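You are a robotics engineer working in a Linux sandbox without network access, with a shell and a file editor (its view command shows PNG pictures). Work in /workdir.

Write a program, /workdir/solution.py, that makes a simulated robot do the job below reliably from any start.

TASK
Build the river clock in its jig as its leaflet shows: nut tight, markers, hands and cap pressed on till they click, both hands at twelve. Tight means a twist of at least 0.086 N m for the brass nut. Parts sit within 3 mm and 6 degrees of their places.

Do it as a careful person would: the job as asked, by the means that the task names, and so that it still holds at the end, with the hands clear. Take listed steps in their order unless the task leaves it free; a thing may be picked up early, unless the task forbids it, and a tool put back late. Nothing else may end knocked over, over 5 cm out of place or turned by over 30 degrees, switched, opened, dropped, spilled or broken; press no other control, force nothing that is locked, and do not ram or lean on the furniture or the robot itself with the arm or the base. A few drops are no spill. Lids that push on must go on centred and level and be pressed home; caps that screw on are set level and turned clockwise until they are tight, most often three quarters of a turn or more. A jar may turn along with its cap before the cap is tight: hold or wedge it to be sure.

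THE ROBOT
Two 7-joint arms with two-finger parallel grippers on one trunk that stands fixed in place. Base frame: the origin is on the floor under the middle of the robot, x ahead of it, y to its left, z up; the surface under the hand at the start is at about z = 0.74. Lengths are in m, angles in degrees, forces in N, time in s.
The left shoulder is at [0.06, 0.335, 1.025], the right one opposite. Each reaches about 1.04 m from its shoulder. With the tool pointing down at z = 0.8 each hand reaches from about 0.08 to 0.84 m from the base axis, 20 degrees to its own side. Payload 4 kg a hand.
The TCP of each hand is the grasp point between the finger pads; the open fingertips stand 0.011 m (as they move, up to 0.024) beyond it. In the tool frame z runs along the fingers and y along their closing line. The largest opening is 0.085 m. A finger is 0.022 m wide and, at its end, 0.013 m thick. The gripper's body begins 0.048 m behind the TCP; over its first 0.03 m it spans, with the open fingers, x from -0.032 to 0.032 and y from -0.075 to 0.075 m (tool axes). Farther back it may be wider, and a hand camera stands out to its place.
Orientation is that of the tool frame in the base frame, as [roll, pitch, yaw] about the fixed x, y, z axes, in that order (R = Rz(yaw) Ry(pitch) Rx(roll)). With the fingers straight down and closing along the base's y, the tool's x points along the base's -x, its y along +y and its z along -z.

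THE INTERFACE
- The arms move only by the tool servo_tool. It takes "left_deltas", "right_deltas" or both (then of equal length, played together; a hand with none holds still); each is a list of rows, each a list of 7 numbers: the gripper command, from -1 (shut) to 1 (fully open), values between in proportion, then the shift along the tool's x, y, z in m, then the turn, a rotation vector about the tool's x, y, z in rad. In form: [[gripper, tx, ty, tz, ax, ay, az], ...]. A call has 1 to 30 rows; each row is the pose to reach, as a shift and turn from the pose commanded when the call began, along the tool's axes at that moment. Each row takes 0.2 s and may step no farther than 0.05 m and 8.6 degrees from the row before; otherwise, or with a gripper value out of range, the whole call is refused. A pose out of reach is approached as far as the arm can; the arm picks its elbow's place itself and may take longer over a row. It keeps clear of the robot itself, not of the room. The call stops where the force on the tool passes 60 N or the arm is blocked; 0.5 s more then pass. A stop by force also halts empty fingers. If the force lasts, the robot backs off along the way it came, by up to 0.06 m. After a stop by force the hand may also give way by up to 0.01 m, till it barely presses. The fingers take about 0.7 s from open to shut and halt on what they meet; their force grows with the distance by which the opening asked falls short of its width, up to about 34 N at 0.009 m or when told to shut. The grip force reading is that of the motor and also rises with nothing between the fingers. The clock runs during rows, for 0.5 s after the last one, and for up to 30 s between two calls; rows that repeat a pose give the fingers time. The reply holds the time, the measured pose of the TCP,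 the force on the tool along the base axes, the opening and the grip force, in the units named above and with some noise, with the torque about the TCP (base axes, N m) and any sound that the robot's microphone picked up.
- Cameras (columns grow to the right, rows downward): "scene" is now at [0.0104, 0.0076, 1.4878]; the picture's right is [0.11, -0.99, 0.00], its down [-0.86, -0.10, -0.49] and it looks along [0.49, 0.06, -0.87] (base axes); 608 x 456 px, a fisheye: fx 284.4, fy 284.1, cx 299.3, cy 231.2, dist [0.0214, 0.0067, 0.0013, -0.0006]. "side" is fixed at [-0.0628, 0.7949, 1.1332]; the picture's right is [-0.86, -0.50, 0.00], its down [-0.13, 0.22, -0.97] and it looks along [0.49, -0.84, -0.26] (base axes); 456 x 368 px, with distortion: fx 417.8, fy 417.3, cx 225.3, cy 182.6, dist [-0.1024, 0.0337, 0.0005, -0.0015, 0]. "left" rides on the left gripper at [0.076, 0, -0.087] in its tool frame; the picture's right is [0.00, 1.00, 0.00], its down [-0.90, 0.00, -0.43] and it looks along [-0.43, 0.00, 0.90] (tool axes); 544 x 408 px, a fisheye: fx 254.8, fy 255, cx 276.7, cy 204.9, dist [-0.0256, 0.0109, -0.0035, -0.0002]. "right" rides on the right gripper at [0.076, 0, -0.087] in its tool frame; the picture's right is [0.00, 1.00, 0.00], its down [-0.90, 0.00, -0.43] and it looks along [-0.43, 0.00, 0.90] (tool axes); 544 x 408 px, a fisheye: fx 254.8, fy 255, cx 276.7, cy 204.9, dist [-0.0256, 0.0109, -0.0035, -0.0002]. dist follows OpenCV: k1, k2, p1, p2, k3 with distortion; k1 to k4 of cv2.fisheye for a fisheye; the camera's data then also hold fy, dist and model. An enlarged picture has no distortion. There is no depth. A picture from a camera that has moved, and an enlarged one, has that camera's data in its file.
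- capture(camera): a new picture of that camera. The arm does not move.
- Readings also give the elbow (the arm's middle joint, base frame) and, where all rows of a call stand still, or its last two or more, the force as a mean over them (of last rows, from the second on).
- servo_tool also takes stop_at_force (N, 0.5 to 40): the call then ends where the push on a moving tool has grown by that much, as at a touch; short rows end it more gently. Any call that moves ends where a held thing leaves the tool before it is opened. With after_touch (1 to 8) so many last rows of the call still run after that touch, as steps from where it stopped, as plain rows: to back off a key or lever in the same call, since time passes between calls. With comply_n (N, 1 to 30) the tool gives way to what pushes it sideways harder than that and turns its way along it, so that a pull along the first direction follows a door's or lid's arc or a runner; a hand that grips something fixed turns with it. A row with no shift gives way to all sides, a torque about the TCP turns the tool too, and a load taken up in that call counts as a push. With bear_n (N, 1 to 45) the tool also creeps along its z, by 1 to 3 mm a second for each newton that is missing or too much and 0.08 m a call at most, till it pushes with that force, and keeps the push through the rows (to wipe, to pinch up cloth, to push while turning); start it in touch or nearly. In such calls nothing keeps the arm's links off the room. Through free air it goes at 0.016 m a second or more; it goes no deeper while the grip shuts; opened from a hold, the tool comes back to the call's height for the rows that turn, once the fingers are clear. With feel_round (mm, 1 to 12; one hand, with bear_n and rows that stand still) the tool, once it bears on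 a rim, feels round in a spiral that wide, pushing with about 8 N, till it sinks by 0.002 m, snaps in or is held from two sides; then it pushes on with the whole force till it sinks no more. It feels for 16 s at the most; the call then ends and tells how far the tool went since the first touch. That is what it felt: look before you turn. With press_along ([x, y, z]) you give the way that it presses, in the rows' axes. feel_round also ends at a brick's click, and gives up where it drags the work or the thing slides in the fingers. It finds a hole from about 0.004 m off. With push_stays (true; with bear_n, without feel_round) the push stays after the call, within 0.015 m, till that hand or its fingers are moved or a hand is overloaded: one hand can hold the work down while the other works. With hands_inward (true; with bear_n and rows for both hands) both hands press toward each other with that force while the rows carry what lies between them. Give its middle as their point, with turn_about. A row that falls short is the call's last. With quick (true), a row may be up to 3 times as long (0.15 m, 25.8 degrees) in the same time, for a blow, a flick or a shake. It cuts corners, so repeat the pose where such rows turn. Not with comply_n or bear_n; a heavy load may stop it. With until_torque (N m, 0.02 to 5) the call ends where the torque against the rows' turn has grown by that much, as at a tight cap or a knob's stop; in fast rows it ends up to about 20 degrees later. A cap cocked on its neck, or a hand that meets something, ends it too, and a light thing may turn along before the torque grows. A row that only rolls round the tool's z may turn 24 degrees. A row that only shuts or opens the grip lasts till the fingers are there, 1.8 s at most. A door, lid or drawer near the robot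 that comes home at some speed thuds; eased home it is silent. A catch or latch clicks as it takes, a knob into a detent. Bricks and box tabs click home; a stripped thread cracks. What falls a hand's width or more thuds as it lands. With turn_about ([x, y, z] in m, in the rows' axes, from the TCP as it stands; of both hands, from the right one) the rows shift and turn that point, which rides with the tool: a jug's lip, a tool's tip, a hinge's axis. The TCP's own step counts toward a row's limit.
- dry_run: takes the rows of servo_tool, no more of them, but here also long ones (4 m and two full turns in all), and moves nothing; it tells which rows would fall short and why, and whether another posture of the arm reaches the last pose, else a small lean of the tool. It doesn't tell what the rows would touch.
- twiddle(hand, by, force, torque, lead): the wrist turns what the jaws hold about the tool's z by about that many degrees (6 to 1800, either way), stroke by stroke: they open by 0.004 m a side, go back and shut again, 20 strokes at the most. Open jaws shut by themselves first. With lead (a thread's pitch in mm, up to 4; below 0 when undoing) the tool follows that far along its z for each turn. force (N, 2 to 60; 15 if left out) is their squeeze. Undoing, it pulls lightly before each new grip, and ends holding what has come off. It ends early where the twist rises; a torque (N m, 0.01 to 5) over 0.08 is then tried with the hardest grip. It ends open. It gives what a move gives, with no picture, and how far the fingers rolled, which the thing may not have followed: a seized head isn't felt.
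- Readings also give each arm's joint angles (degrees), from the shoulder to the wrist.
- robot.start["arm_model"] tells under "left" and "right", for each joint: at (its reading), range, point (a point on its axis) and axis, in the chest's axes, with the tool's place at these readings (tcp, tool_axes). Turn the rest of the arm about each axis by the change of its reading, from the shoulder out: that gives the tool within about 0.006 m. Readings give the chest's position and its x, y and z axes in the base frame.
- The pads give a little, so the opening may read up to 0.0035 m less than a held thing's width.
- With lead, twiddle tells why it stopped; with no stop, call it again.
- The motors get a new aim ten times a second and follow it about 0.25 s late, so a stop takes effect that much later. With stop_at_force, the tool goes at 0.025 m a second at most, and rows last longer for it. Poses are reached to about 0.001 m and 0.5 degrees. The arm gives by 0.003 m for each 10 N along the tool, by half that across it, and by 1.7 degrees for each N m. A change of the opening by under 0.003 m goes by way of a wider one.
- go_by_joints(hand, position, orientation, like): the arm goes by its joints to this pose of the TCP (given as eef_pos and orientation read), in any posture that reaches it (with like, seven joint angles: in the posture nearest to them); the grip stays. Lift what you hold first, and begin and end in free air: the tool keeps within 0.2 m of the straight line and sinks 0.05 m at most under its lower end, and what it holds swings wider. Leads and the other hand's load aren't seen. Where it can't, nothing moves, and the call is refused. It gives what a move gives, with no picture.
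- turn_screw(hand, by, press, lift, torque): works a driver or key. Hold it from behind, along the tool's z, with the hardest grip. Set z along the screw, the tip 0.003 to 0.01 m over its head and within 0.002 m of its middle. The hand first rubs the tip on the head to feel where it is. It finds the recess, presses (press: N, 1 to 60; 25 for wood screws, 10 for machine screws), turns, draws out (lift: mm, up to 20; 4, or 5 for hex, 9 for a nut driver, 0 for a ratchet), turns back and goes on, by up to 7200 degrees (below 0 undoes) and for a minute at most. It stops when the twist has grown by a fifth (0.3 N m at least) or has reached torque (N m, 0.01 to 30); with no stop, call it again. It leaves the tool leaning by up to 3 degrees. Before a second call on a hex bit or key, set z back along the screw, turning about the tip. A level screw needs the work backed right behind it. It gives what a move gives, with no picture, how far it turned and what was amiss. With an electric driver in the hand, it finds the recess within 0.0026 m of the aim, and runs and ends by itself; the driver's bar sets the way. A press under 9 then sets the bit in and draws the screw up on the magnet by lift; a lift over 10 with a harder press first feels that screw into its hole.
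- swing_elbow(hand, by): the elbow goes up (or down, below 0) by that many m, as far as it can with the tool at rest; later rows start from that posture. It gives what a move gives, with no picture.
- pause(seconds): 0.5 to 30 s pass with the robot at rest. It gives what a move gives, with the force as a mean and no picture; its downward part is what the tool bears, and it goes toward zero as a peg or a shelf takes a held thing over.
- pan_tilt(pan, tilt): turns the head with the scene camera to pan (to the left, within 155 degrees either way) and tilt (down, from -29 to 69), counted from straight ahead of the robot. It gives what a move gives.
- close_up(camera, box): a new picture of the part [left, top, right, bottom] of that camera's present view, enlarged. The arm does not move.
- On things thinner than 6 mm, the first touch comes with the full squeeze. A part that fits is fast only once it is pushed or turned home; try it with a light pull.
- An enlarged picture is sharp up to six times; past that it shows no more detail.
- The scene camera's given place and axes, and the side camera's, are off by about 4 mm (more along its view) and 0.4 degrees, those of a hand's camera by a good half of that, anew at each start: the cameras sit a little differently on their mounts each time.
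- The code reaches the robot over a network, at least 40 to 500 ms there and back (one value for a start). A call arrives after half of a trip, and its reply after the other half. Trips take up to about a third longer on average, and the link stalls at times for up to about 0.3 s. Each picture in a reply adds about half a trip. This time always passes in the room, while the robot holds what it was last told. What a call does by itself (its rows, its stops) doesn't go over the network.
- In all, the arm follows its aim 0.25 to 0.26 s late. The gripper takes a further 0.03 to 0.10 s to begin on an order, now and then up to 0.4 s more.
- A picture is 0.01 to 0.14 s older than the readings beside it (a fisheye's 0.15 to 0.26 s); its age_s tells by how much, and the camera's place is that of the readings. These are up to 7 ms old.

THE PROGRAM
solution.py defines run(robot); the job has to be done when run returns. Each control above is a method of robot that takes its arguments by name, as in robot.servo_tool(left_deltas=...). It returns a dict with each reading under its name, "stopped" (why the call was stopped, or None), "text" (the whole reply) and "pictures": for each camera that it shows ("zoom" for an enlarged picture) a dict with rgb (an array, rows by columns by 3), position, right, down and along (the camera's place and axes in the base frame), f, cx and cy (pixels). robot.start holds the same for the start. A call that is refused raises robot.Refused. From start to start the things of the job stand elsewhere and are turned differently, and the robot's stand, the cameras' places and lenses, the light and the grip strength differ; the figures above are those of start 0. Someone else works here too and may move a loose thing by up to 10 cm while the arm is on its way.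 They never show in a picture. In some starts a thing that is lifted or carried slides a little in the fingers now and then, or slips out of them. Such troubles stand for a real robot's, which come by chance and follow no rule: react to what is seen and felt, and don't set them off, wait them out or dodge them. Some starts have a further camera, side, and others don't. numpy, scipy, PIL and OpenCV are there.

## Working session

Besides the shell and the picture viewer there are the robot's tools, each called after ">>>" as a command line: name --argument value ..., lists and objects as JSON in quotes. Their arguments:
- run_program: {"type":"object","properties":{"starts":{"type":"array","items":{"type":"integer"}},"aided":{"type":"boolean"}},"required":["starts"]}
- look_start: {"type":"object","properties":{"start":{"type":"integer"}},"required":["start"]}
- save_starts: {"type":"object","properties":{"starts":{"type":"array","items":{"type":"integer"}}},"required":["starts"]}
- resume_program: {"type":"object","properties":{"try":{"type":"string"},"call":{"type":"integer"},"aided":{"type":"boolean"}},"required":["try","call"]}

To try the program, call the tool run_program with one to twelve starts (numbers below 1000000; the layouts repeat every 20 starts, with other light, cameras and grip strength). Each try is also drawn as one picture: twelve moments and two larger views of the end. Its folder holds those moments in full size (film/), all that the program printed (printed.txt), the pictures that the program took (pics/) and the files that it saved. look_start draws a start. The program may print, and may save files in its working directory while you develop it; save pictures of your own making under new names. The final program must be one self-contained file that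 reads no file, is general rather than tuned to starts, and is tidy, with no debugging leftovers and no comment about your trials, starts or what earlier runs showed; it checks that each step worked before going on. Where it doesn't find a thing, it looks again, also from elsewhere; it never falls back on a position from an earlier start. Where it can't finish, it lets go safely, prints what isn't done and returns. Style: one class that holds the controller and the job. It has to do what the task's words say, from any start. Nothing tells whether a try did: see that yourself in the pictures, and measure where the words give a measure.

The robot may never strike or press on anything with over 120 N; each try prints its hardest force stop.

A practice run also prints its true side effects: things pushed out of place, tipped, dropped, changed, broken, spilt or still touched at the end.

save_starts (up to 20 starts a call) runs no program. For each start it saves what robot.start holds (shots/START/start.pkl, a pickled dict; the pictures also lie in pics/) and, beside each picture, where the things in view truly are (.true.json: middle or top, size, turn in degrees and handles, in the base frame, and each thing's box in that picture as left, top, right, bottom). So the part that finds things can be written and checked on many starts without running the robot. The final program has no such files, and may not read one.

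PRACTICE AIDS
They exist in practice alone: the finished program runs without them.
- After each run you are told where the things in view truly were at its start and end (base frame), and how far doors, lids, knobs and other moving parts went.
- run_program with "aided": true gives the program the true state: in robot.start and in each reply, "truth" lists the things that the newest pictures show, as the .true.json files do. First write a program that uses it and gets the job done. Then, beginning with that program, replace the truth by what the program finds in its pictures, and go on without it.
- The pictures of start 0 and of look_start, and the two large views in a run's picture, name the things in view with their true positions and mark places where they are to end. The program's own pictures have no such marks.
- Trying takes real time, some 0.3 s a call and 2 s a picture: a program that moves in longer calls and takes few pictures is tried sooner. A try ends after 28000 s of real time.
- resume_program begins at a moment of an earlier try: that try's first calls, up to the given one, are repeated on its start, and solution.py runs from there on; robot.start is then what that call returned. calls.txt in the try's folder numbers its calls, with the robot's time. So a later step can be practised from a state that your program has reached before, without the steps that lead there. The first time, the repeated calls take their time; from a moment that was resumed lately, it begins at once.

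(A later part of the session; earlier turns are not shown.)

```bash
cd /workdir; sed -n 520,980p dev/clock.py
```

```text
    def match(yaw, tilt, roll):
        turn, maps, edges, hues = tumbled(yaw, tilt, roll), [], [], []
        for patch in patches:
            axes = turn.as_matrix().T @ patch.axes
            mask = part_mask(part, pieces, axes, size, step)
            stem_in_front = pieces[1:] if part.stem and axes[2, 2] > 0.7 else []
            ways, strength = edge_ways(mask + silhouette(stem_in_front, axes, size, step))
            length, area = strength * step / MM, 0.2 * mask * (step / MM) ** 2
            template = np.dstack([ways * length, area]).astype("f4")
            agreement = signal.fftconvolve(patch.layers, template[::-1, ::-1], "valid", (0, 1))
            maps.append(agreement.sum(2) - 0.15 * length.sum())
            edges.append(agreement[..., :2].sum(2) / length.sum())
            hues.append(agreement[..., 2] / area.sum())
        slack = int(MM / step)
        rows = sum(ndimage.maximum_filter1d(one.max(1), 2 * slack + 1) for one in maps)
        near = np.abs(np.arange(len(rows)) - rows.argmax())[:, None] <= slack
        spots, slopes, score = [], [], 0
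        for view, patch, one, edge, hue in zip(views, patches, maps, edges, hues):
            peak = np.unravel_index(np.where(near, one, -np.inf).argmax(), one.shape)
            score += (edge[peak] + 0.2 * min(0, hue[peak])) / 2
            spot = patch.points[tuple(np.add(peak, len(mask) // 2))]
            spots.append(through(view.origin, spot, guess[2]))
            slopes.append((view.origin - spot) / (view.origin - spot)[2])
        gap, closing = spots[0] - spots[1], slopes[0] - slopes[1]
        middle = np.mean(spots, 0) - (gap @ closing) / (closing @ closing) * np.mean(slopes, 0)
        return SimpleNamespace(evidence=rows.max(), score=score, yaw=yaw, tilt=tilt, roll=roll,
                               middle=middle, origin=middle - turn.apply(part.middle),
                               up=turn.apply(UP))

    pieces, commons = solids(part), [palette(view.rgb[::3, ::3]) for view in views]
    size = np.linalg.norm(np.concatenate(pieces), axis=1).max() + 3 * MM
    yaws = range(0, 360, 10 if part.blade.size else 15)
    turns = [(yaw, tilt, 0) for tilt in tilts for yaw in yaws
             if tilt % 180 or part.blade.size or not yaw]
    turns += [(yaw, tilt, 90) for tilt in (0, 20) for yaw in yaws if part.blade.size]
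    for step, span in ((0.8 * MM, 0.022), (0.4 * MM, 4 * MM), (0.3 * MM, 3 * MM)):
        down = unit(np.cross(*(guess - view.origin for view in views)))
        patches = [features(view, common) for view, common in zip(views, commons)]
        found = max((match(*turn) for turn in turns), key=lambda one: one.evidence + one.up[2])
        guess = found.middle
        if span < 0.01:
            turns = list(itertools.product(found.yaw + np.arange(-8, 9, 4),
                                           found.tilt + np.arange(-12, 13, 6),
                                           {found.roll, -found.roll}))
    if part is CAP and abs(found.up[2]) > 0.8:
        hollow = np.mean([socket_depth(view, guess + 3 * MM * UP) for view in views]) > 0.3
        return match(found.yaw, 170 * hollow, 0)
    return found


def top_view(views, z):
    """The views joined to a picture of the bench at one height, 1 mm a pixel, and its points."""
    x, y = np.meshgrid(np.arange(0.27, 0.78, MM), np.arange(-0.46, 0.54, MM), indexing="ij")
    points = np.stack([x, y, np.full_like(x, z)], -1)
    picture, nearest = np.zeros(points.shape, "f4"), np.ones(x.shape)
    for view in views:
        pixels = project(view, points)
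        middle = (np.array(view.rgb.shape[1::-1]) - 1) / 2
        off_middle = np.abs(pixels / middle - 1).max(-1)
        better = off_middle < nearest
        picture[better] = cv2.remap(view.rgb, pixels, None, cv2.INTER_LINEAR)[better]
        nearest[better] = off_middle[better]
    return picture + 1, points


def blobs(mask, picture, points, least, most):
    """The patches of a mask with an area (square mm) between two bounds, the largest first."""
    labels, _ = ndimage.label(ndimage.binary_opening(mask, np.ones((4, 4))))
    found = []
    for number, box in enumerate(ndimage.find_objects(labels), 1):
        inside = labels[box] == number
        if least <= inside.sum() <= most:
            spots = points[box][inside]
            middle, sides, angle = cv2.minAreaRect((spots[:, :2] / MM).astype("f4"))
            found.append(SimpleNamespace(
                area=len(spots), centre=at(np.array(middle) * MM, spots[0, 2]),
                length=max(sides) + 1, width=min(sides) + 1,
                yaw=wrap(angle + 90 * (sides[1] > sides[0]), 180),
                colour=picture[box][inside].mean(0)))
    return sorted(found, key=lambda blob: -blob.area)


def best_view(views, point):
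    """The view that has a point nearest to its middle."""
    return min(views, key=lambda view: np.abs(
        project(view, point) / view.rgb.shape[1::-1] - 0.5).max())


def spot_jig(views):
    """The jig's rough pose, from its two red pins; None if it isn't seen."""
    picture, points = top_view(views, RISER)
    red, green, blue = np.moveaxis(picture, -1, 0)
    pins = blobs((red > 2.2 * green) & (red > 2.2 * blue), picture, points, 30, 900)
    for a, b in itertools.combinations(pins[:6], 2):
        if 0.04 < apart(a.centre, b.centre) < 0.065:
            yaw = wrap(bearing(a.centre - b.centre) + 90, 180)
            guess = at((a.centre + b.centre) / 2 + 84 * MM * toward(yaw), BENCH)
            pose, score = fit(best_view(views, guess), jig_outline(), [*guess, yaw],
                              [0.015, 0.015, 0, 15], 3 * MM)
            if score > 0.6 * FOUND:
                return pose
    return None


def spot_leaflet(views):
    """The leaflet that stands behind the jig, as a list with one obstacle if it is that near."""
    picture, points = top_view(views, BENCH)
    least = picture.min(-1)
    paper = (least > 1.6 * np.median(least)) & (points[..., 0] > 0.63)
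    paper = ndimage.binary_opening(paper, np.ones((3, 35)))
    foot = points[paper.argmax(0), np.arange(paper.shape[1]), :2][paper.any(0)]
    if len(foot) < 60:
        return []
    way = cv2.fitLine(foot.astype("f4"), cv2.DIST_L1, 0, 1e-5, 1e-4).ravel()
    ends = (foot[[0, -1]] - way[2:]) @ way[:2]
    yaw = wrap(bearing(way) + 90, 180)
    middle = at(way[2:] + ends.mean() * way[:2], BENCH) + 0.1 * toward(yaw)
    return [block(middle, BENCH + 0.25, half=(0.1, np.ptp(ends) / 2 + 0.01), yaw=yaw)]


def black_patches(views, tint=0):
    """Patches as large and as black as the movement's case; in a shadow it takes on a tint."""
    picture, points = top_view(views, BENCH + CASE_HEIGHT / 2)
    soft = cv2.blur(picture, (3, 3))
    most = soft.max(-1)
    usual = np.median(most[most > 2])
    dark = (most < 0.6 * usual) & (most < 1.5 * soft.min(-1) + tint * usual) & (most > 2)
    return [blob for blob in blobs(dark & ~tray_green(soft), picture, points, 1200, 7000)
            if not outside(blob.centre, (0.3, -0.2), (0.75, 0.52))]


def spot_movement(views, perches):
    """The movement's rough pose, from its black case; None if it isn't seen.

    perches: middle and radius of the places above the bench on which it may stand
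    """
    best, least = None, 1.2 * FOUND
    for blob in black_patches(views):
        view, guess = best_view(views, blob.centre), at(blob.centre, BENCH)
        for perch, radius in perches:
            place = through(view.origin, blob.centre, perch[2] + CASE_HEIGHT / 2)
            if apart(place, perch) < radius:
                guess = at(place, perch[2])
        pose, score = fit_solid(view, case_outline, [*guess, blob.yaw], [0.015, 0.015, 0, 45],
                                3 * MM)
        if score > least:
            best, least = pose, score
    return best


def fit_toppled(view, guess):
    """The pose of the case's middle, its score and the tilt of a movement that has fallen over.

    It stands on a side of its case, or rests on an edge and the tip of its shaft.
    """
    fits = [(*fit_solid(view, partial(toppled_outline, tilt), [*guess, yaw], [0.02, 0.02, 0, 15],
                        3 * MM), tilt) for tilt in (90, 118) for yaw in range(0, 360, 30)]
    return max(fits, key=lambda one: one[1])


def fit_dial(view, guess, span):
    """The pose of the dial's face near a point, whichever way it is turned, and its score."""
    return max((fit(view, dial_outline(), [*guess, yaw], [span, span, 0, 45], 4 * MM)
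                for yaw in range(0, 360, 90)), key=lambda pair: pair[1])


def spot_dial(views):
    """The rough pose of the dial's face, from its blue river; None if it isn't seen."""
    for ground in (RISER, BENCH):
        picture, points = top_view(views, ground + DIAL_THICKNESS)
        river = picture[..., 2] > 1.25 * picture[..., 0] + 10
        for blob in blobs(river, picture, points, 1500, 15000):
            pose, score = fit_dial(best_view(views, blob.centre), blob.centre, 0.04)
            if score > 0.8 * FOUND:
                return pose
    return None


def tray_green(picture):
    """Which pixels have the green of the trays, in warm light or in cold."""
    red, green, blue = np.moveaxis(picture, -1, 0)
    return (green > 1.06 * red) & (green > blue) & (green ** 2.0 > 1.22 * red * blue)


def spot_trays(views):
    """The markers' holder and the wider parts board, as obstacles."""
    trays = []
    for top in (HOLDER, BOARD):
        (foot, points), (face, _) = top_view(views, BENCH), top_view(views, top)
        green = np.all([ndimage.binary_fill_holes(tray_green(one)) for one in (foot, face)], 0)
        trays += [block(tray.centre, top, half=np.array([tray.length, tray.width]) * MM / 2,
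                        yaw=tray.yaw) for tray in blobs(green, foot, points, 8000, 70000)
                  if (tray.width < 110) == (top == HOLDER)]
    return trays


def unlikeness(part, blob, shade, sizes=3):
    """How unlike a part a patch of a top view is; shade is the colour of the trays there."""
    red, _, blue = np.log(blob.colour / shade)
    looks = [blob.length, blob.width, red, red - blue]
    return np.linalg.norm((looks - part.looks) / [sizes, sizes, 0.3, 0.3])


def spot_changes(view, earlier, known):
    """Patches that a view shows and an earlier one from there didn't, other than known parts."""
    (picture, points), (before, _) = top_view([view], TRAY), top_view([earlier], TRAY)
    now, then = (cv2.GaussianBlur(np.log(one + 12), (0, 0), 1) for one in (picture, before))
    shadows = cv2.medianBlur((128 + 100 * (now - then)).clip(0, 255).astype("u1"), 61)
    now, near = now - (shadows - 128.0) / 100, np.ones((3, 3), "u1")
    change = np.maximum(now - cv2.dilate(then, near), cv2.erode(then, near) - now).max(-1)
    mask = (change > 0.14) & ~tray_green(picture) & (picture[..., 1] > 1) & (before[..., 1] > 1)
    mask[mask] = ~covered(view, points[mask], known)
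    return blobs(ndimage.binary_closing(mask, near), picture, points, 40, 2500)


def tray_shade(views):
    picture, _ = top_view(views, TRAY)
    return np.median(np.r_[picture[tray_green(picture)], [(70, 100, 80)]], 0)


def spot_parts(views, parts):
    """Pairs of a part and its rough pose, for those of the parts that lie on the green trays.

    The yaw of a round part is the one to grip it with.
    """
    picture, points = top_view(views, TRAY + 4 * MM)
    tray = tray_green(picture)
    found = blobs(ndimage.binary_fill_holes(tray) & ~tray, picture, points, 60, 1500)
    if not found or not parts:
        return []
    shade = tray_shade(views)
    unlike = np.minimum(4, [[unlikeness(part, blob, shade) for blob in found] for part in parts])
    pairs = []
    for row, column in zip(*linear_sum_assignment(unlike ** 2)):
        part, blob = parts[row], found[column]
        if unlike[row, column] < 4:
            yaw = blob.yaw if part.blade.size else 90 if part.stem else 120
            pairs.append((part, np.r_[at(blob.centre - part.middle[0] * toward(yaw), TRAY), yaw]))
    return pairs


class ClockBuilder:
    """The controller of both arms, and the job."""

    def __init__(self, robot):
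        self.robot = robot
        self.state = dict(robot.start)
        self.lens = dict(robot.start["pictures"])
        self.aim = {hand: self.pose(hand) for hand in PARKING}
        self.gap = {hand: FULL_OPENING for hand in PARKING}
        self.shut, self.taken_from = {hand: 0 for hand in PARKING}, {}
        self.width = {hand: 0 for hand in PARKING}
        self.camera_shift = {camera: np.zeros(3) for camera in ("left", "right", "scene")}
        self.jig = self.axis = self.twelve = self.clasp = self.vacated = None
        self.views, self.reference, self.trays = [], [], []
        self.loose = [RUBBER, STEEL, NUT, *[BRASS] * 4, *[MAPLE] * 8, HOUR, MINUTE, CAP]
        self.stock, self.mounted = [], []
        self.colours = {id(part): np.zeros((48, 48, 48)) for part in self.loose}
        self.begin_step()

    def begin_step(self):
        self.clicks = self.failures = self.examined = 0
        self.home = self.laid = self.trail = self.in_hand = self.middle_in_hand = None
        self.lifted, self.misses = False, []

    # --- Readings and moves ----------------------------------------------------------------------

    def call(self, control, **arguments):
        reply = getattr(self.robot, control)(**arguments)
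        self.state.update(reply)
        self.clicks += any(row.startswith("heard") and ("snap" in row or "click" in row)
                           for row in reply["text"].splitlines())
        return reply

    def pose(self, hand):
        turn = Rotation.from_euler("xyz", self.state[f"{hand}_orientation"], degrees=True)
        return np.array(self.state[f"{hand}_eef_pos"]), turn

    def height(self, hand):
        return self.state[f"{hand}_eef_pos"][2]

    def is_shut_on_something(self, hand):
        return self.gap[hand] == self.shut[hand] < self.state[f"{hand}_opening"] - 2 * MM

    def holds(self, hand):
        """Whether the fingers still hold what they took."""
        return (self.is_shut_on_something(hand)
                and abs(self.state[f"{hand}_opening"] - self.width[hand]) < 2.5 * MM)

    def check_hold(self, hand):
        if not self.holds(hand):
            raise RuntimeError("it slipped out of the fingers")

    def rows(self, hand, poses):
        grip = float(np.clip(2 * self.gap[hand] / FULL_OPENING - 1, -1, 1))
        origin, back = self.aim[hand][0], self.aim[hand][1].inv()
        return {f"{hand}_deltas": [
            [grip, *back.apply(place - origin).tolist(), *(back * turn).as_rotvec().tolist()]
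            for place, turn in poses]}

    def follow(self, hand, poses, **options):
        """Lead the tool through poses; False if it was stopped, which only touch may do."""
        for first in range(0, len(poses), 24):
            leg, start, held = poses[first:first + 24], self.pose(hand)[0], self.holds(hand)
            reply = self.call("servo_tool", **self.rows(hand, leg), **options)
            self.aim[hand] = leg[-1]
            if held:
                self.trail = np.linspace(start, self.pose(hand)[0], 20)
            if reply["stopped"] or "out of reach" in reply["text"]:
                self.aim[hand] = self.pose(hand)
                if not (options and reply["stopped"]):
                    raise RuntimeError(f"the {hand} arm: {reply['stopped'] or 'out of reach'}")
                return False
        return True

    def anchor(self, hand, place=None, like=None):
        """Tell the arm its pose in full; after a touch it is only roughly known what it aims at."""
        place, turn = self.aim[hand][0] if place is None else place, self.aim[hand][1]
        self.call("go_by_joints", hand=hand, position=place.tolist(),
                  orientation=turn.as_euler("xyz", degrees=True).tolist(),
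                  like=like or list(self.state[f"{hand}_joint angles"]))
        self.aim[hand] = (place, turn)

    def move(self, hand, place, turn=None, step=0.04, **options):
        end = (np.array(place), self.aim[hand][1] if turn is None else turn)
        return self.follow(hand, line(hand, [self.aim[hand], end], step), **options)

    def shift(self, hand, by, step=0.04, **options):
        return self.move(hand, self.aim[hand][0] + by, step=step, **options)

    def grip(self, hand, gap):
        """Set the fingers to a gap; 0 shuts them with their whole force."""
        self.gap[hand] = gap
        try:
            self.follow(hand, [self.aim[hand]])
        except RuntimeError:  # The robot halts when a thing jumps between the fingers.
            self.follow(hand, [self.aim[hand]] * 3)

    def settle(self, hand, place, turn=None, via=(), step=0.04, **options):
        """Come down on a place ever more slowly, which is how the arm stands most exactly."""
        turn = self.aim[hand][1] if turn is None else turn
        corners = [self.aim[hand], *via]
        over = np.clip(corners[-1][0][2] - place[2], 0, 22 * MM)
        corners.append((place + over * UP, turn))
        last = [(place + share * over * UP, turn) for share in (0.65, 0.4, 0.2, 0.08, 0)]
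        return self.follow(hand, line(hand, corners, step) + last, **options)

    def travel(self, hand, place, turn, gap=None):
        """Go up, across over everything on the bench and down to a place."""
        self.rise(hand, CRUISE)
        self.lean(hand, 0)
        if gap is not None:
            self.gap[hand] = gap
        over = at(place, max(CRUISE, place[2] + 22 * MM))
        if abs(lean_of(turn)) > 5:
            self.move(hand, over, tool(yaw_of(turn)))
            self.lean(hand, lean_of(turn))
        self.settle(hand, place, turn, [(over, turn)])

    def lean(self, hand, lean):
        """Bring the tool to a lean bit by bit, and keep the elbow from swinging out meanwhile."""
        place, turn = self.aim[hand]
        for now in np.linspace(lean_of(turn), lean, int((abs(lean - lean_of(turn)) + 23) / 14))[1:]:
            self.move(hand, place, tool(yaw_of(turn), now))
            for _ in range(3):
                if self.state[f"{hand}_elbow"][1] < ELBOW_BOUND:
                    shoulder, *others = self.state[f"{hand}_joint angles"]
                    self.anchor(hand, like=[shoulder + 40, *others])

    def rise(self, hand, z):
        """Go straight up to a height, gently at first."""
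        place, turn = self.aim[hand]
        if place[2] < z - 5 * MM:
            clear = (at(place, min(z, place[2] + 15 * MM)), turn)
            self.follow(hand, line(hand, [(place, turn), clear], 5.1 * MM)
                        + line(hand, [clear, (at(place, z), turn)], 0.025))
            self.anchor(hand)

    def bring(self, hand, place, turn, low):
        """Carry a thing low over the bench, so it can't fall far, then up beside the jig and on."""
        start = self.aim[hand][0]
        far = [point for point in np.linspace(at(start, low), at(place, low), 40)
               if apart(point, self.jig) > JIG_BERTH and start[2] < low < place[2]]
        self.rise(hand, low if far else place[2])
        via = [(far[-1], turn), (at(far[-1], place[2]), turn)] if far else []
        self.settle(hand, place, turn, via, step=0.02)

    def park(self, hand):
        place, turn = np.array(PARKING[hand]), tool(INWARD[hand])
        if np.linalg.norm(self.aim[hand][0] - place) > 0.02:
            self.rise(hand, CRUISE)
            self.lean(hand, 0)
            self.move(hand, place, turn)
            if self.state[f"{hand}_joint angles"][0] > 35:
                self.anchor(hand, like=ELBOW_UP)

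    def probe(self, hand, depth, force, step=2.5 * MM):
        """Go down by a depth, but no farther than a touch of that force; whether it touched."""
        return not self.shift(hand, -depth * UP, step, stop_at_force=force)

    def bear(self, hand, force, **options):
        """Let the tool sink until it bears on something with a force."""
        place, turn = self.aim[hand]
        way = {"press_along": turn.inv().apply(-UP).tolist()} if abs(lean_of(turn)) > 3 else {}
        if not self.follow(hand, [self.aim[hand]] * 15, bear_n=force, **way, **options) or options:
            place = self.pose(hand)[0]
        self.anchor(hand, at(place, self.height(hand)))

    def descend(self, place, turn):
        """Set the right TCP on a place, at just the right height; False if it met something."""
        for again in range(5):
            if again:
                self.anchor("right", place + 3 * MM * UP)
            if not self.settle("right", place, turn, stop_at_force=4):
                return False
            if np.linalg.norm((self.pose("right")[0] - place) * [0.4, 0.4, 1]) < 0.8 * MM:
                break
        return True

    def lower(self, hand, place, entry, force=3):
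        """Bring the TCP down to within entry of a place, feeling for the way where held up."""
        clicks, start = self.clicks, self.aim[hand][0]
        self.move(hand, at(place, start[2] - 8 * MM), step=3 * MM)
        tries, options = 3, {}
        while self.height(hand) > place[2] + entry and self.clicks == clicks:
            before = self.height(hand)
            self.bear(hand, force, **options)
            self.check_hold(hand)
            held_up = before - self.height(hand) < 2 * MM
            tries -= held_up
            if tries < 0:
                raise RuntimeError("it didn't go down to its seat")
            if held_up and options:
                self.anchor(hand, at(place, self.height(hand) + 2 * MM))
            options = {"feel_round": 3} if held_up else {}

    def take(self, hand, width=None, shut=0):
        """Shut the fingers, fully or to a gap, on a thing, or on a thing of that width."""
        gap, self.shut[hand] = self.gap[hand], shut
        self.grip(hand, shut)
        self.taken_from[hand] = (self.pose(hand), gap)
        self.width[hand] = width or self.state[f"{hand}_opening"]
        if not self.holds(hand):
            self.grip(hand, gap)
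            raise RuntimeError("the fingers missed it")

    def unhand(self):
        """Open fingers that have lost their part and have shut on something else, like the shaft."""
        for hand in PARKING:
            if self.is_shut_on_something(hand) and not self.holds(hand):
                self.grip(hand, self.state[f"{hand}_opening"] + 8 * MM)

    def put_back(self, hand):
        """Set what the hand holds down where it was taken from, and let go."""
        if self.holds(hand):
            (place, turn), gap = self.taken_from[hand]
            self.travel(hand, place + 0.025 * UP, turn)
            self.probe(hand, 0.027, 4)
            self.grip(hand, gap)

    # --- Looking ---------------------------------------------------------------------------------
```

```bash
cd /workdir; sed -n 980,1440p dev/clock.py
```

```text
    # --- Looking ---------------------------------------------------------------------------------

    def look(self, camera, point, half):
        """A close-up of what lies within half of a point."""
        lens = self.lens[camera]
        if camera == "scene":
            origin = lens["position"]
            axes = np.array([lens["right"], lens["down"], lens["along"]]).T
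        else:
            tcp, turn = self.pose(camera)
            origin, axes = tcp + turn.apply(CAMERA_PLACE), (turn * CAMERA_TURN).as_matrix()
        ray = (point - origin) @ axes
        aside = np.hypot(*ray[:2]) + 1e-9
        middle = [lens["cx"], lens["cy"]] + lens["f"] * np.arctan2(aside, ray[2]) * ray[:2] / aside
        reach = max(30, lens["f"] * half / np.linalg.norm(ray))
        size = np.array(lens["rgb"].shape[1::-1])
        box = np.r_[np.clip(middle - reach, 0, size - 20), np.clip(middle + reach, 20, size)]
        zoom = self.call("close_up", camera=camera, box=box.astype(int).tolist())["pictures"]["zoom"]
        view = SimpleNamespace(
            rgb=zoom["rgb"], f=zoom["f"], centre=np.array([zoom["cx"], zoom["cy"]]),
            axes=np.array([zoom["right"], zoom["down"], zoom["along"]]).T)
        if camera == "scene":
            view.origin = zoom["position"] + self.camera_shift[camera]
        else:
            view.origin = (origin + zoom["position"]) / 2 + turn.apply(self.camera_shift[camera])
            view.tcp = view.origin - turn.apply(CAMERA_PLACE + self.camera_shift[camera])
            view.in_tool = turn.inv().as_matrix() @ view.axes
        return view

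    def look_from(self, hand, eye, yaw, point, half, gap=None):
        """A close-up of a point from the hand's camera, which is brought to eye."""
        self.travel(hand, eye - tool(yaw).apply(CAMERA_PLACE), tool(yaw), gap)
        return self.look(hand, point, half)

    def look_down(self, hand, point, over, half, gap=None):
        return self.look_from(hand, point + over * UP, INWARD[hand], point, half, gap)

    def calibrate(self, hand):
        """Learn from the sight of its own fingers how the hand's camera sits on its mount."""
        shifts = []
        for gap in (0.06, 0.03):
            self.grip(hand, gap)
            tcp, turn = self.pose(hand)
            view = self.look(hand, tcp + turn.apply(0.02 * UP), gap / 2 + 0.02)
            view.origin, view.axes = CAMERA_PLACE, view.in_tool
            pose, score = fit(view, finger_outline(self.state[f"{hand}_opening"]), [0, 0, 0, 0],
                              [8 * MM, 8 * MM, 8 * MM, 0], MM)
            if score > FOUND:
                shifts.append(-pose[:3])
        if not shifts:
            raise RuntimeError(f"the {hand} camera doesn't show its fingers")
        self.camera_shift[hand] = np.mean(shifts, 0)

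    def head_views(self):
        for hand in PARKING:
            self.park(hand)
        self.views = [self.look("scene", np.array([0.48, y, TRAY]), 0.22)
                      for y in (0.34, 0.07, -0.2)]
        return self.views

    def surveys(self, hand):
        """Views of the bench: the last ones, new ones from the head, then some from the hand."""
        yield self.views
        yield self.head_views()
        side = np.sign(PARKING[hand][1])
        yield [self.look_down(hand, np.array([x, 0.05 + side * y, TRAY]), 0.38, 0.2)
               for x, y in ((0.4, 0.25), (0.57, 0.25), (0.57, 0.03), (0.4, 0.03))]

    def rounds(self):
        """Views that can be repeated: the head's, then what the dial hides from the head."""
        self.gap["right"] = 0.03
        yield self.head_views()
        for offset in ((0.06, -0.24, 0.33), (0.15, 0, 0.33)):
            eye = self.jig[:3] + offset
            yield [self.look_from("right", eye, 0, at(eye - [0.06, 0, 0], TRAY), 0.22)]

    # --- The jig and the movement ----------------------------------------------------------------

    def prepare(self):
        """Bring the arms clear of the room and of the head's view, and find the jig."""
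        for hand, place in PARKING.items():
            self.call("go_by_joints", hand=hand, position=list(place),
                      orientation=[180, 0, INWARD[hand]], like=ELBOW_UP)
            self.aim[hand] = self.pose(hand)
        self.call("pan_tilt", pan=6, tilt=58)
        self.lens["scene"] = self.call("capture", camera="scene")["pictures"]["scene"]
        for views in self.surveys("left"):
            rough = spot_jig(views) if views else None
            if rough is None:
                continue
            self.look_down("left", at(rough, POCKET), 0.217, 0.12)
            self.calibrate("left")
            view = self.look("left", at(rough, POCKET), 0.12)
            self.jig, score = fit(view, jig_outline(), rough, [0.025, 0.025, 0, 5], 3 * MM)
            if score > 0.6 * FOUND:
                if views is self.views:
                    self.camera_shift["scene"] += (self.jig - rough)[:3]
                    for view in views:
                        view.origin = view.origin + (self.jig - rough)[:3]
                return
        raise RuntimeError("it isn't to be seen")

    def movement_grip(self, movement, dial):
        """The yaw, width and fingertip height of a grip that has room round the movement."""
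        def room(yaw):
            ends = [movement[:3] + reach * toward(yaw + 90) for reach in np.linspace(-.06, .06, 7)]
            return min(min(apart(end, dial) - DIAL_RADIUS - 0.02,
                           outside(yawed(-self.jig[3]).apply(end - self.jig[:3]),
                                   (-0.1, -0.085), (0.08, 0.085))) for end in ends)

        for yaw in wrap(movement[3], 90) + np.array([-90, 0]):
            if room(yaw) > 0 or movement[2] > BENCH + MM:
                return yaw, CASE_WIDTH, movement[2] + CASE_HEIGHT / 2
        return wrap(bearing(movement - dial) + 90, 180) - 90, BUSH_WIDTH, BENCH + 22 * MM

    def fetch_movement(self):
        """Lift the movement; return where it stood, or a place clear of the dial, or None."""
        for views in self.surveys("left"):
            dial = spot_dial(views)
            if dial is None:
                continue
            movement = spot_movement(views, [(dial, DIAL_RADIUS - 0.02),
                                             (at(self.jig, POCKET + 3 * MM), 0.03)])
            if movement is None:
                continue
            self.views = []
            yaw, width, z = self.movement_grip(movement, dial)
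            self.travel("left", movement[:3] + 0.1 * UP, tool(yaw), width + 0.019)
            view = self.look("left", movement[:3] + CASE_HEIGHT * UP, 0.06)
            movement, score = fit_solid(view, case_outline, movement, [0.012, 0.012, 0, 9], 2 * MM)
            if score < 1.2 * FOUND:
                continue
            if width == CASE_WIDTH:
                yaw += wrap(movement[3] - yaw, 90)
            if not self.settle("left", at(movement, z + fingertip(width)), tool(yaw),
                               [(movement[:3] + 0.09 * UP, tool(yaw))], stop_at_force=8):
                raise RuntimeError("the fingers met something on their way down")
            self.take("left", width)
            self.shift("left", 0.022 * UP, step=5 * MM)
            overhang = DIAL_RADIUS + 0.05 - apart(movement, dial)
            if overhang > 0 and movement[2] < BENCH + MM:
                away = overhang * toward(bearing(movement - dial))
                (place, turn), gap = self.taken_from["left"]
                self.taken_from["left"] = ((place + away, turn), gap)
                self.shift("left", away, step=0.01)
                movement[:3] += away
            return movement
        return None

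    def tilt_movement_back(self):
        """Take a movement that lies on its side, and set it down so that it comes to its back."""
        for blob in black_patches(self.head_views(), 0.12):
            guess = through(self.views[0].origin, blob.centre, BENCH + CASE_WIDTH / 2)
            view = self.look_down("left", guess, 0.22, 0.08, CASE_WIDTH + 0.019)
            pose, score, tilt = fit_toppled(view, guess)
            if score > 1.4 * FOUND:
                pose[3] = wrap(pose[3] + 45) - 45
                place = pose[:3] + fingertip(CASE_WIDTH) * UP
                self.travel("left", place + 0.05 * UP, tool(pose[3]))
                if not self.settle("left", place, stop_at_force=8):
                    raise RuntimeError("the fingers met something on their way down")
                self.take("left")
                self.travel("left", self.vacated + 0.07 * UP, tool(INWARD["left"], tilt - 55))
                self.probe("left", 0.04, 4)
                self.grip("left", CASE_WIDTH + 0.019)
                return True
        return False

    def set_movement(self):
        """Put the movement into its pocket. Only a grip taken on the bench is surely level."""
        self.put_back("left")
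        taken = self.fetch_movement()
        if taken is None:
            toppled = self.vacated is not None and self.tilt_movement_back()
            self.views = []
            raise RuntimeError("it had fallen over" if toppled else "it isn't to be seen")
        (place, turn), gap = self.taken_from["left"]
        drop = place[2] - taken[2]
        if taken[2] > BENCH + MM and self.vacated is not None:
            self.taken_from["left"] = ((self.vacated + (drop - 3 * MM) * UP, turn), gap)
            raise RuntimeError("it has to be gripped anew on the bench")
        self.vacated = taken[:3]
        over = at(self.jig, POSTS + 0.02 + drop)
        self.bring("left", over, yawed(wrap(self.jig[3] - taken[3], 90)) * turn, over[2])
        self.settle("left", at(self.jig, POCKET + 0.018 + drop))
        self.lower("left", at(self.jig, POCKET + drop), 2.5 * MM, 6)
        self.grip("left", gap - 7 * MM)
        self.park("left")

    def check_movement(self):
        self.look_down("right", at(self.jig, POCKET), 0.217, 0.12)
        self.calibrate("right")
        view = self.look("right", at(self.jig, POCKET + CASE_HEIGHT), 0.05)
        movement, score = fit_solid(view, case_outline, [*at(self.jig, POCKET), self.jig[3]],
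                                    [8 * MM, 8 * MM, 0, 10], 2 * MM)
        if score < FOUND or apart(movement, self.jig) > 4.5 * MM:
            raise RuntimeError("it isn't in the pocket")
        self.axis = movement[:3]
        self.reference = [next(self.rounds())]

    # --- The dial --------------------------------------------------------------------------------

    def clasp_side(self, dial):
        """Where the right hand is to bear on the rim, as an angle from twelve o'clock.

        Both hands must keep off the flat and the jig's posts, and within the arms' reach.
        """
        def cost(side):
            fingers = yawed(-self.jig[3]).apply(
                dial[:3] + 0.115 * toward(dial[3] + side) - self.jig[:3])
            room = apart(np.abs(fingers), (49.5 * MM, 49.5 * MM))
            return abs(side + dial[3] + 105) + abs(side + 90) / 2 + 3000 * max(0, 0.06 - room)

        return min(range(-130, -49, 5), key=cost)

    def clasp_pose(self, hand, clasp):
        """The pose of a tool whose open fingers lean against the dial's rim.

        clasp: x and y of the dial, height of the fingertips, bearing of the right hand and
        distance of the fingertips from the middle
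        """
        side = clasp[3] + 180 * (hand == "left")
        turn = tool(side + 180) * Rotation.from_euler("y", CLASP_LEAN, degrees=True)
        tips = clasp[:3] + clasp[4] * toward(side)
        return tips - turn.apply([11 * MM, 0, fingertip(CLASP_GAP)]), turn

    def carry(self, clasps):
        """Lead both hands through clasps."""
        for first in range(0, len(clasps), 30):
            leg = clasps[first:first + 30]
            paths = {hand: [self.clasp_pose(hand, clasp) for clasp in leg] for hand in PARKING}
            reply = self.call("servo_tool", **self.rows("left", paths["left"]),
                              **self.rows("right", paths["right"]))
            if reply["stopped"] or "out of reach" in reply["text"]:
                self.aim = {hand: self.pose(hand) for hand in PARKING}
                raise RuntimeError(f"both arms: {reply['stopped'] or 'out of reach'}")
            self.aim = {hand: paths[hand][-1] for hand in PARKING}
            self.clasp = leg[-1]

    def carry_by(self, step, x=0, y=0, z=0, yaw=0, reach=0):
        """Move both hands as one and let them come to rest."""
        change = np.array([x, y, z, yaw, reach])
        count = int(np.linalg.norm(change * [1, 1, 1, 0.002, 1]) / step) + 1
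        shares = [*np.arange(1, count + 1) / count, 1, 1]
        self.carry([self.clasp + share * change for share in shares])

    def squeeze(self):
        """Bring the hands together until they press on the rim with the right force."""
        for _ in range(8):
            push = np.subtract(self.state["right_ft_force"], self.state["left_ft_force"]) / 2
            missing = CLASP_FORCE - push @ toward(self.clasp[3])
            if abs(missing) < 2.5:
                return
            self.carry_by(1.5 * MM, reach=-np.clip(missing * 0.6 * MM, -3 * MM, 4 * MM))
        raise RuntimeError("the hands don't get hold of it")

    def unclasp(self):
        """Part the hands and lift them. The robot halts once it notices that the dial is gone."""
        for _ in range(3):
            with suppress(RuntimeError):
                self.carry_by(1.5 * MM, reach=DIAL_RADIUS + 8 * MM - self.clasp[4])
                break
        self.carry_by(8 * MM, z=CRUISE - self.clasp[2])
        self.clasp = None

    def fetch_dial(self):
        """Clasp the dial between both hands; return its pose."""
        for views in self.surveys("left"):
            dial = spot_dial(views)
            if dial is None:
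                continue
            self.park("right")
            view = self.look_down("left", dial[:3], 0.217, 0.115, CLASP_GAP)
            dial, score = fit_dial(view, dial[:3], 0.015)
            if score < FOUND:
                continue
            dial[3] = wrap(dial[3])
            self.clasp = np.array([*at(dial, CRUISE), dial[3] + self.clasp_side(dial),
                                   DIAL_RADIUS + 6 * MM])
            for hand in PARKING:
                self.gap[hand] = CLASP_GAP
                self.rise(hand, CRUISE)
                self.settle(hand, *self.clasp_pose(hand, self.clasp))
            tips = max(dial[2] - DIAL_THICKNESS - 6 * MM, BENCH + 11 * MM)
            self.carry_by(0.02, z=dial[2] + 0.02 - CRUISE)
            if apart(self.see_dial(dial, 0.015), dial) > 4.5 * MM:
                raise RuntimeError("it has been moved")
            self.carry_by(5 * MM, z=tips - self.clasp[2])
            self.carry_by(2 * MM, reach=-0.012)
            self.squeeze()
            return dial
        raise RuntimeError("it isn't to be seen")

    def carry_dial(self, dial, goal):
        """Lift the dial higher than the shaft and carry it over a goal; return its pose."""
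        over = np.array([*at(goal, SHAFT_TIP + 0.015 + DIAL_THICKNESS), goal[3]])
        x, y, z, yaw = over - dial
        self.carry_by(4 * MM, z=z)
        self.squeeze()
        self.carry_by(0.01, x, y, yaw=yaw)
        return self.see_dial(over, 0.015)

    def see_dial(self, guess, span):
        """The pose of the dial between the hands."""
        view = self.look("right", guess[:3], 0.13)
        dial, _ = fit(view, dial_outline(), guess, [span, span, 0.012, 6], 3 * MM)
        dial, score = fit(view, dial_outline(), dial, [2 * MM, 2 * MM, 4 * MM, 2], MM)
        if score < 0.5 * FOUND:
            raise RuntimeError("it isn't seen between the hands")
        return dial

    def align_dial(self, dial):
        """Carry the dial over the shaft and turn it like the jig; return its pose."""
        dial = self.carry_dial(dial, [*self.axis, self.jig[3]])
        for _ in range(4):
            x, y, _ = self.axis - dial[:3]
            yaw = self.jig[3] - dial[3]
            if np.hypot(x, y) < MM and abs(yaw) < 0.7:
                break
            self.carry_by(2 * MM, x, y, yaw=yaw)
            dial = self.see_dial(dial + [x, y, 0, yaw], 4 * MM)
        return dial

    def sway_down(self, depth, width, twist):
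        """Lower the dial while it sways through its place from all sides and turns to and fro."""
        rows = np.arange(1, 31 if width else 13)
        swing = np.sin(rows * np.pi / 3)
        self.carry([self.clasp + [*at(width * out * toward(6 * row), -depth * row / len(rows)),
                                  twist * out, 0] for row, out in zip(rows, swing)])

    def lower_dial(self, dial):
        """Bring the dial down, clear of the pins; return its pose and whether it found the thread."""
        step = THREAD_TOP + DIAL_THICKNESS
        self.carry_by(2 * MM, z=step + 5 * MM - dial[2])
        dial[2], held_up, threaded = step + 5 * MM, False, False
        while dial[2] > FACE + 3 * MM and dial[2] - self.clasp[2] < DIAL_THICKNESS + 0.02:
            depth = min(0.011, dial[2] - FACE + 2 * MM)
            self.sway_down(depth, 3 * MM * (held_up or not threaded), threaded)
            before, dial = dial[2], dial - [0, 0, depth, 0]
            with suppress(RuntimeError):
                dial = self.see_dial(dial + [0, 0, depth / 2, 0], 3 * MM)
            held_up = before - dial[2] < depth / 2
            if not threaded and dial[2] < step - 3 * MM:
                self.carry_by(MM, *PIN_ROOM * toward(self.jig[3])[:2])
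                threaded = True
        return dial, threaded

    def set_dial(self):
        try:
            home = self.fetch_dial()
            dial, threaded = self.lower_dial(self.align_dial(home))
            if not threaded:
                dial = self.carry_dial(dial, home)
                self.carry_by(3 * MM, z=max(home[2] - dial[2], BENCH + 0.012 - self.clasp[2]))
                raise RuntimeError("it didn't go down to its seat")
        finally:
            if self.clasp is not None:
                self.unclasp()
        self.park("left")

    def nudge_dial(self):
        """Press the dial's flat side down and away from the pins, on which it may have caught."""
        way = toward(self.jig[3])
        self.travel("right", at(self.axis, FACE + 0.025 + fingertip(0)) - 0.042 * way, tool(90), 0)
        self.probe("right", 0.027, 3)
        place, turn = self.aim["right"]
        self.follow("right", [(place + row * 0.2 * MM * way, turn) for row in range(20)], bear_n=8)
        self.anchor("right", self.pose("right")[0])

    def check_dial(self, marked=False):
        if self.failures and self.twelve is None:
            self.nudge_dial()
        view = self.look_down("right", at(self.axis, FACE), 0.217, 0.115, 0.03)
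        dial, score = fit(view, dial_outline(marked), [*at(self.axis, FACE), self.jig[3]],
                          [6 * MM, 6 * MM, 4 * MM, 10], 2 * MM)
        if (score < FOUND or apart(dial, self.axis) > 4 * MM or abs(dial[2] - FACE) > 3 * MM
                or abs(dial[3] - self.jig[3]) > 5.5):
            raise RuntimeError("the dial doesn't sit right in the jig")
        self.reference = list(self.rounds())
        self.axis, self.twelve = at((self.axis + dial[:3]) / 2, FACE), dial[3]

    # --- Fetching a small part -------------------------------------------------------------------

    def guesses(self, part):
        """Rough poses of a part on its tray, from ever newer looks at the bench."""
        for number, views in enumerate(self.surveys("right")):
            if number == 0 and self.failures:
                continue
            if number or not self.stock:
                self.stock, self.trays = spot_parts(views, self.loose), spot_trays(views)
            for index, (kind, pose) in enumerate(self.stock):
                if kind is part:
                    del self.stock[index]
                    self.home = pose[:3]
                    yield pose
                    break

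    def see(self, part, guess, span, turn):
        """The pose of an upright small part near a guess, its score and the view."""
        guess = np.array(guess)
        view = self.look("right", guess[:3] + part.middle[0] * toward(guess[3]),
                         0.04 + part.middle[0] / 2)
        return *fit_solid(view, partial(part_outline, part), guess,
                          [span, span, 0, turn if part.blade.size else 0], 1.5 * MM), view

    def pinch(self, width):
        """Take a thin thing that lies flat, with a light grip and the tips pressed on the ground."""
        self.bear("right", 8)
        self.shift("right", -7 * MM * UP)
        self.take("right", shut=width - 7 * MM)

    def grasp(self, part, guess, play=0.011):
        """Grip an upright part near a guess; False if it isn't there."""
        width = 2 * part.radius
        self.travel("right", guess[:3] + 0.055 * UP, tool(guess[3]), width + play)
        pose, score, view = self.see(part, guess, 0.01, 12)
        face = project(view, placed(arc(0.75 * part.radius, part.wall), pose[None])[:, :, 0])
        face = cv2.remap(view.rgb, face, None, cv2.INTER_LINEAR)
        if score < FOUND or tray_green(face).mean() > 0.6:
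            return False
        self.colours[id(part)] += part_palette(view, part, pose)
        place = pose[:3] + (part.bite + fingertip(width)) * UP
        if self.descend(place, tool(pose[3])):
            self.take("right", width)
        elif self.height("right") > place[2] - min(part.bite, 0) + 2.5 * MM:
            raise RuntimeError("the fingers met something on their way down")
        elif part.thin:
            turn = tool(pose[3], PINCH_LEAN)
            corner = turn.apply([-7 * MM, 0, fingertip(width)])
            self.anchor("right", place + 0.012 * UP)
            self.settle("right", pose[:3] + 4 * MM * UP - corner, turn)
            self.pinch(width)
        else:
            self.take("right", width)
        self.note_held(pose[:3], pose[:3] + yawed(pose[3]).apply(part.middle))
        self.misses = []
        return True

    def note_held(self, origin, middle):
        tcp, turn = self.pose("right")
        self.in_hand, self.middle_in_hand = turn.inv().apply([origin - tcp, middle - tcp]) * [1, 0, 1]
        self.lifted, self.laid = True, None

    def obtain(self, part, target):
        """Get a part into the fingers; False if it turns out to be on its target already."""
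        if self.clicks:
            return False
        if not self.lifted and (self.failures < 2 or self.failures % 3 == 0):
            if any(self.grasp(part, guess) for guess in self.guesses(part)):
                return True
        return self.retrieve(part, target)

    # --- A small part that has gone astray -------------------------------------------------------

    def obstacles(self):
        """What stands on the bench by now."""
        def on_jig(x, y):
            return self.jig[:3] + yawed(self.jig[3]).apply([x, y, 0]) * MM

        blocks = [block(on_jig(-9.5, 0), TRAY, half=(90 * MM, 85 * MM), yaw=self.jig[3]),
                  block(self.jig, POCKET + 5 * MM, half=(38 * MM, 38 * MM), yaw=self.jig[3]),
```

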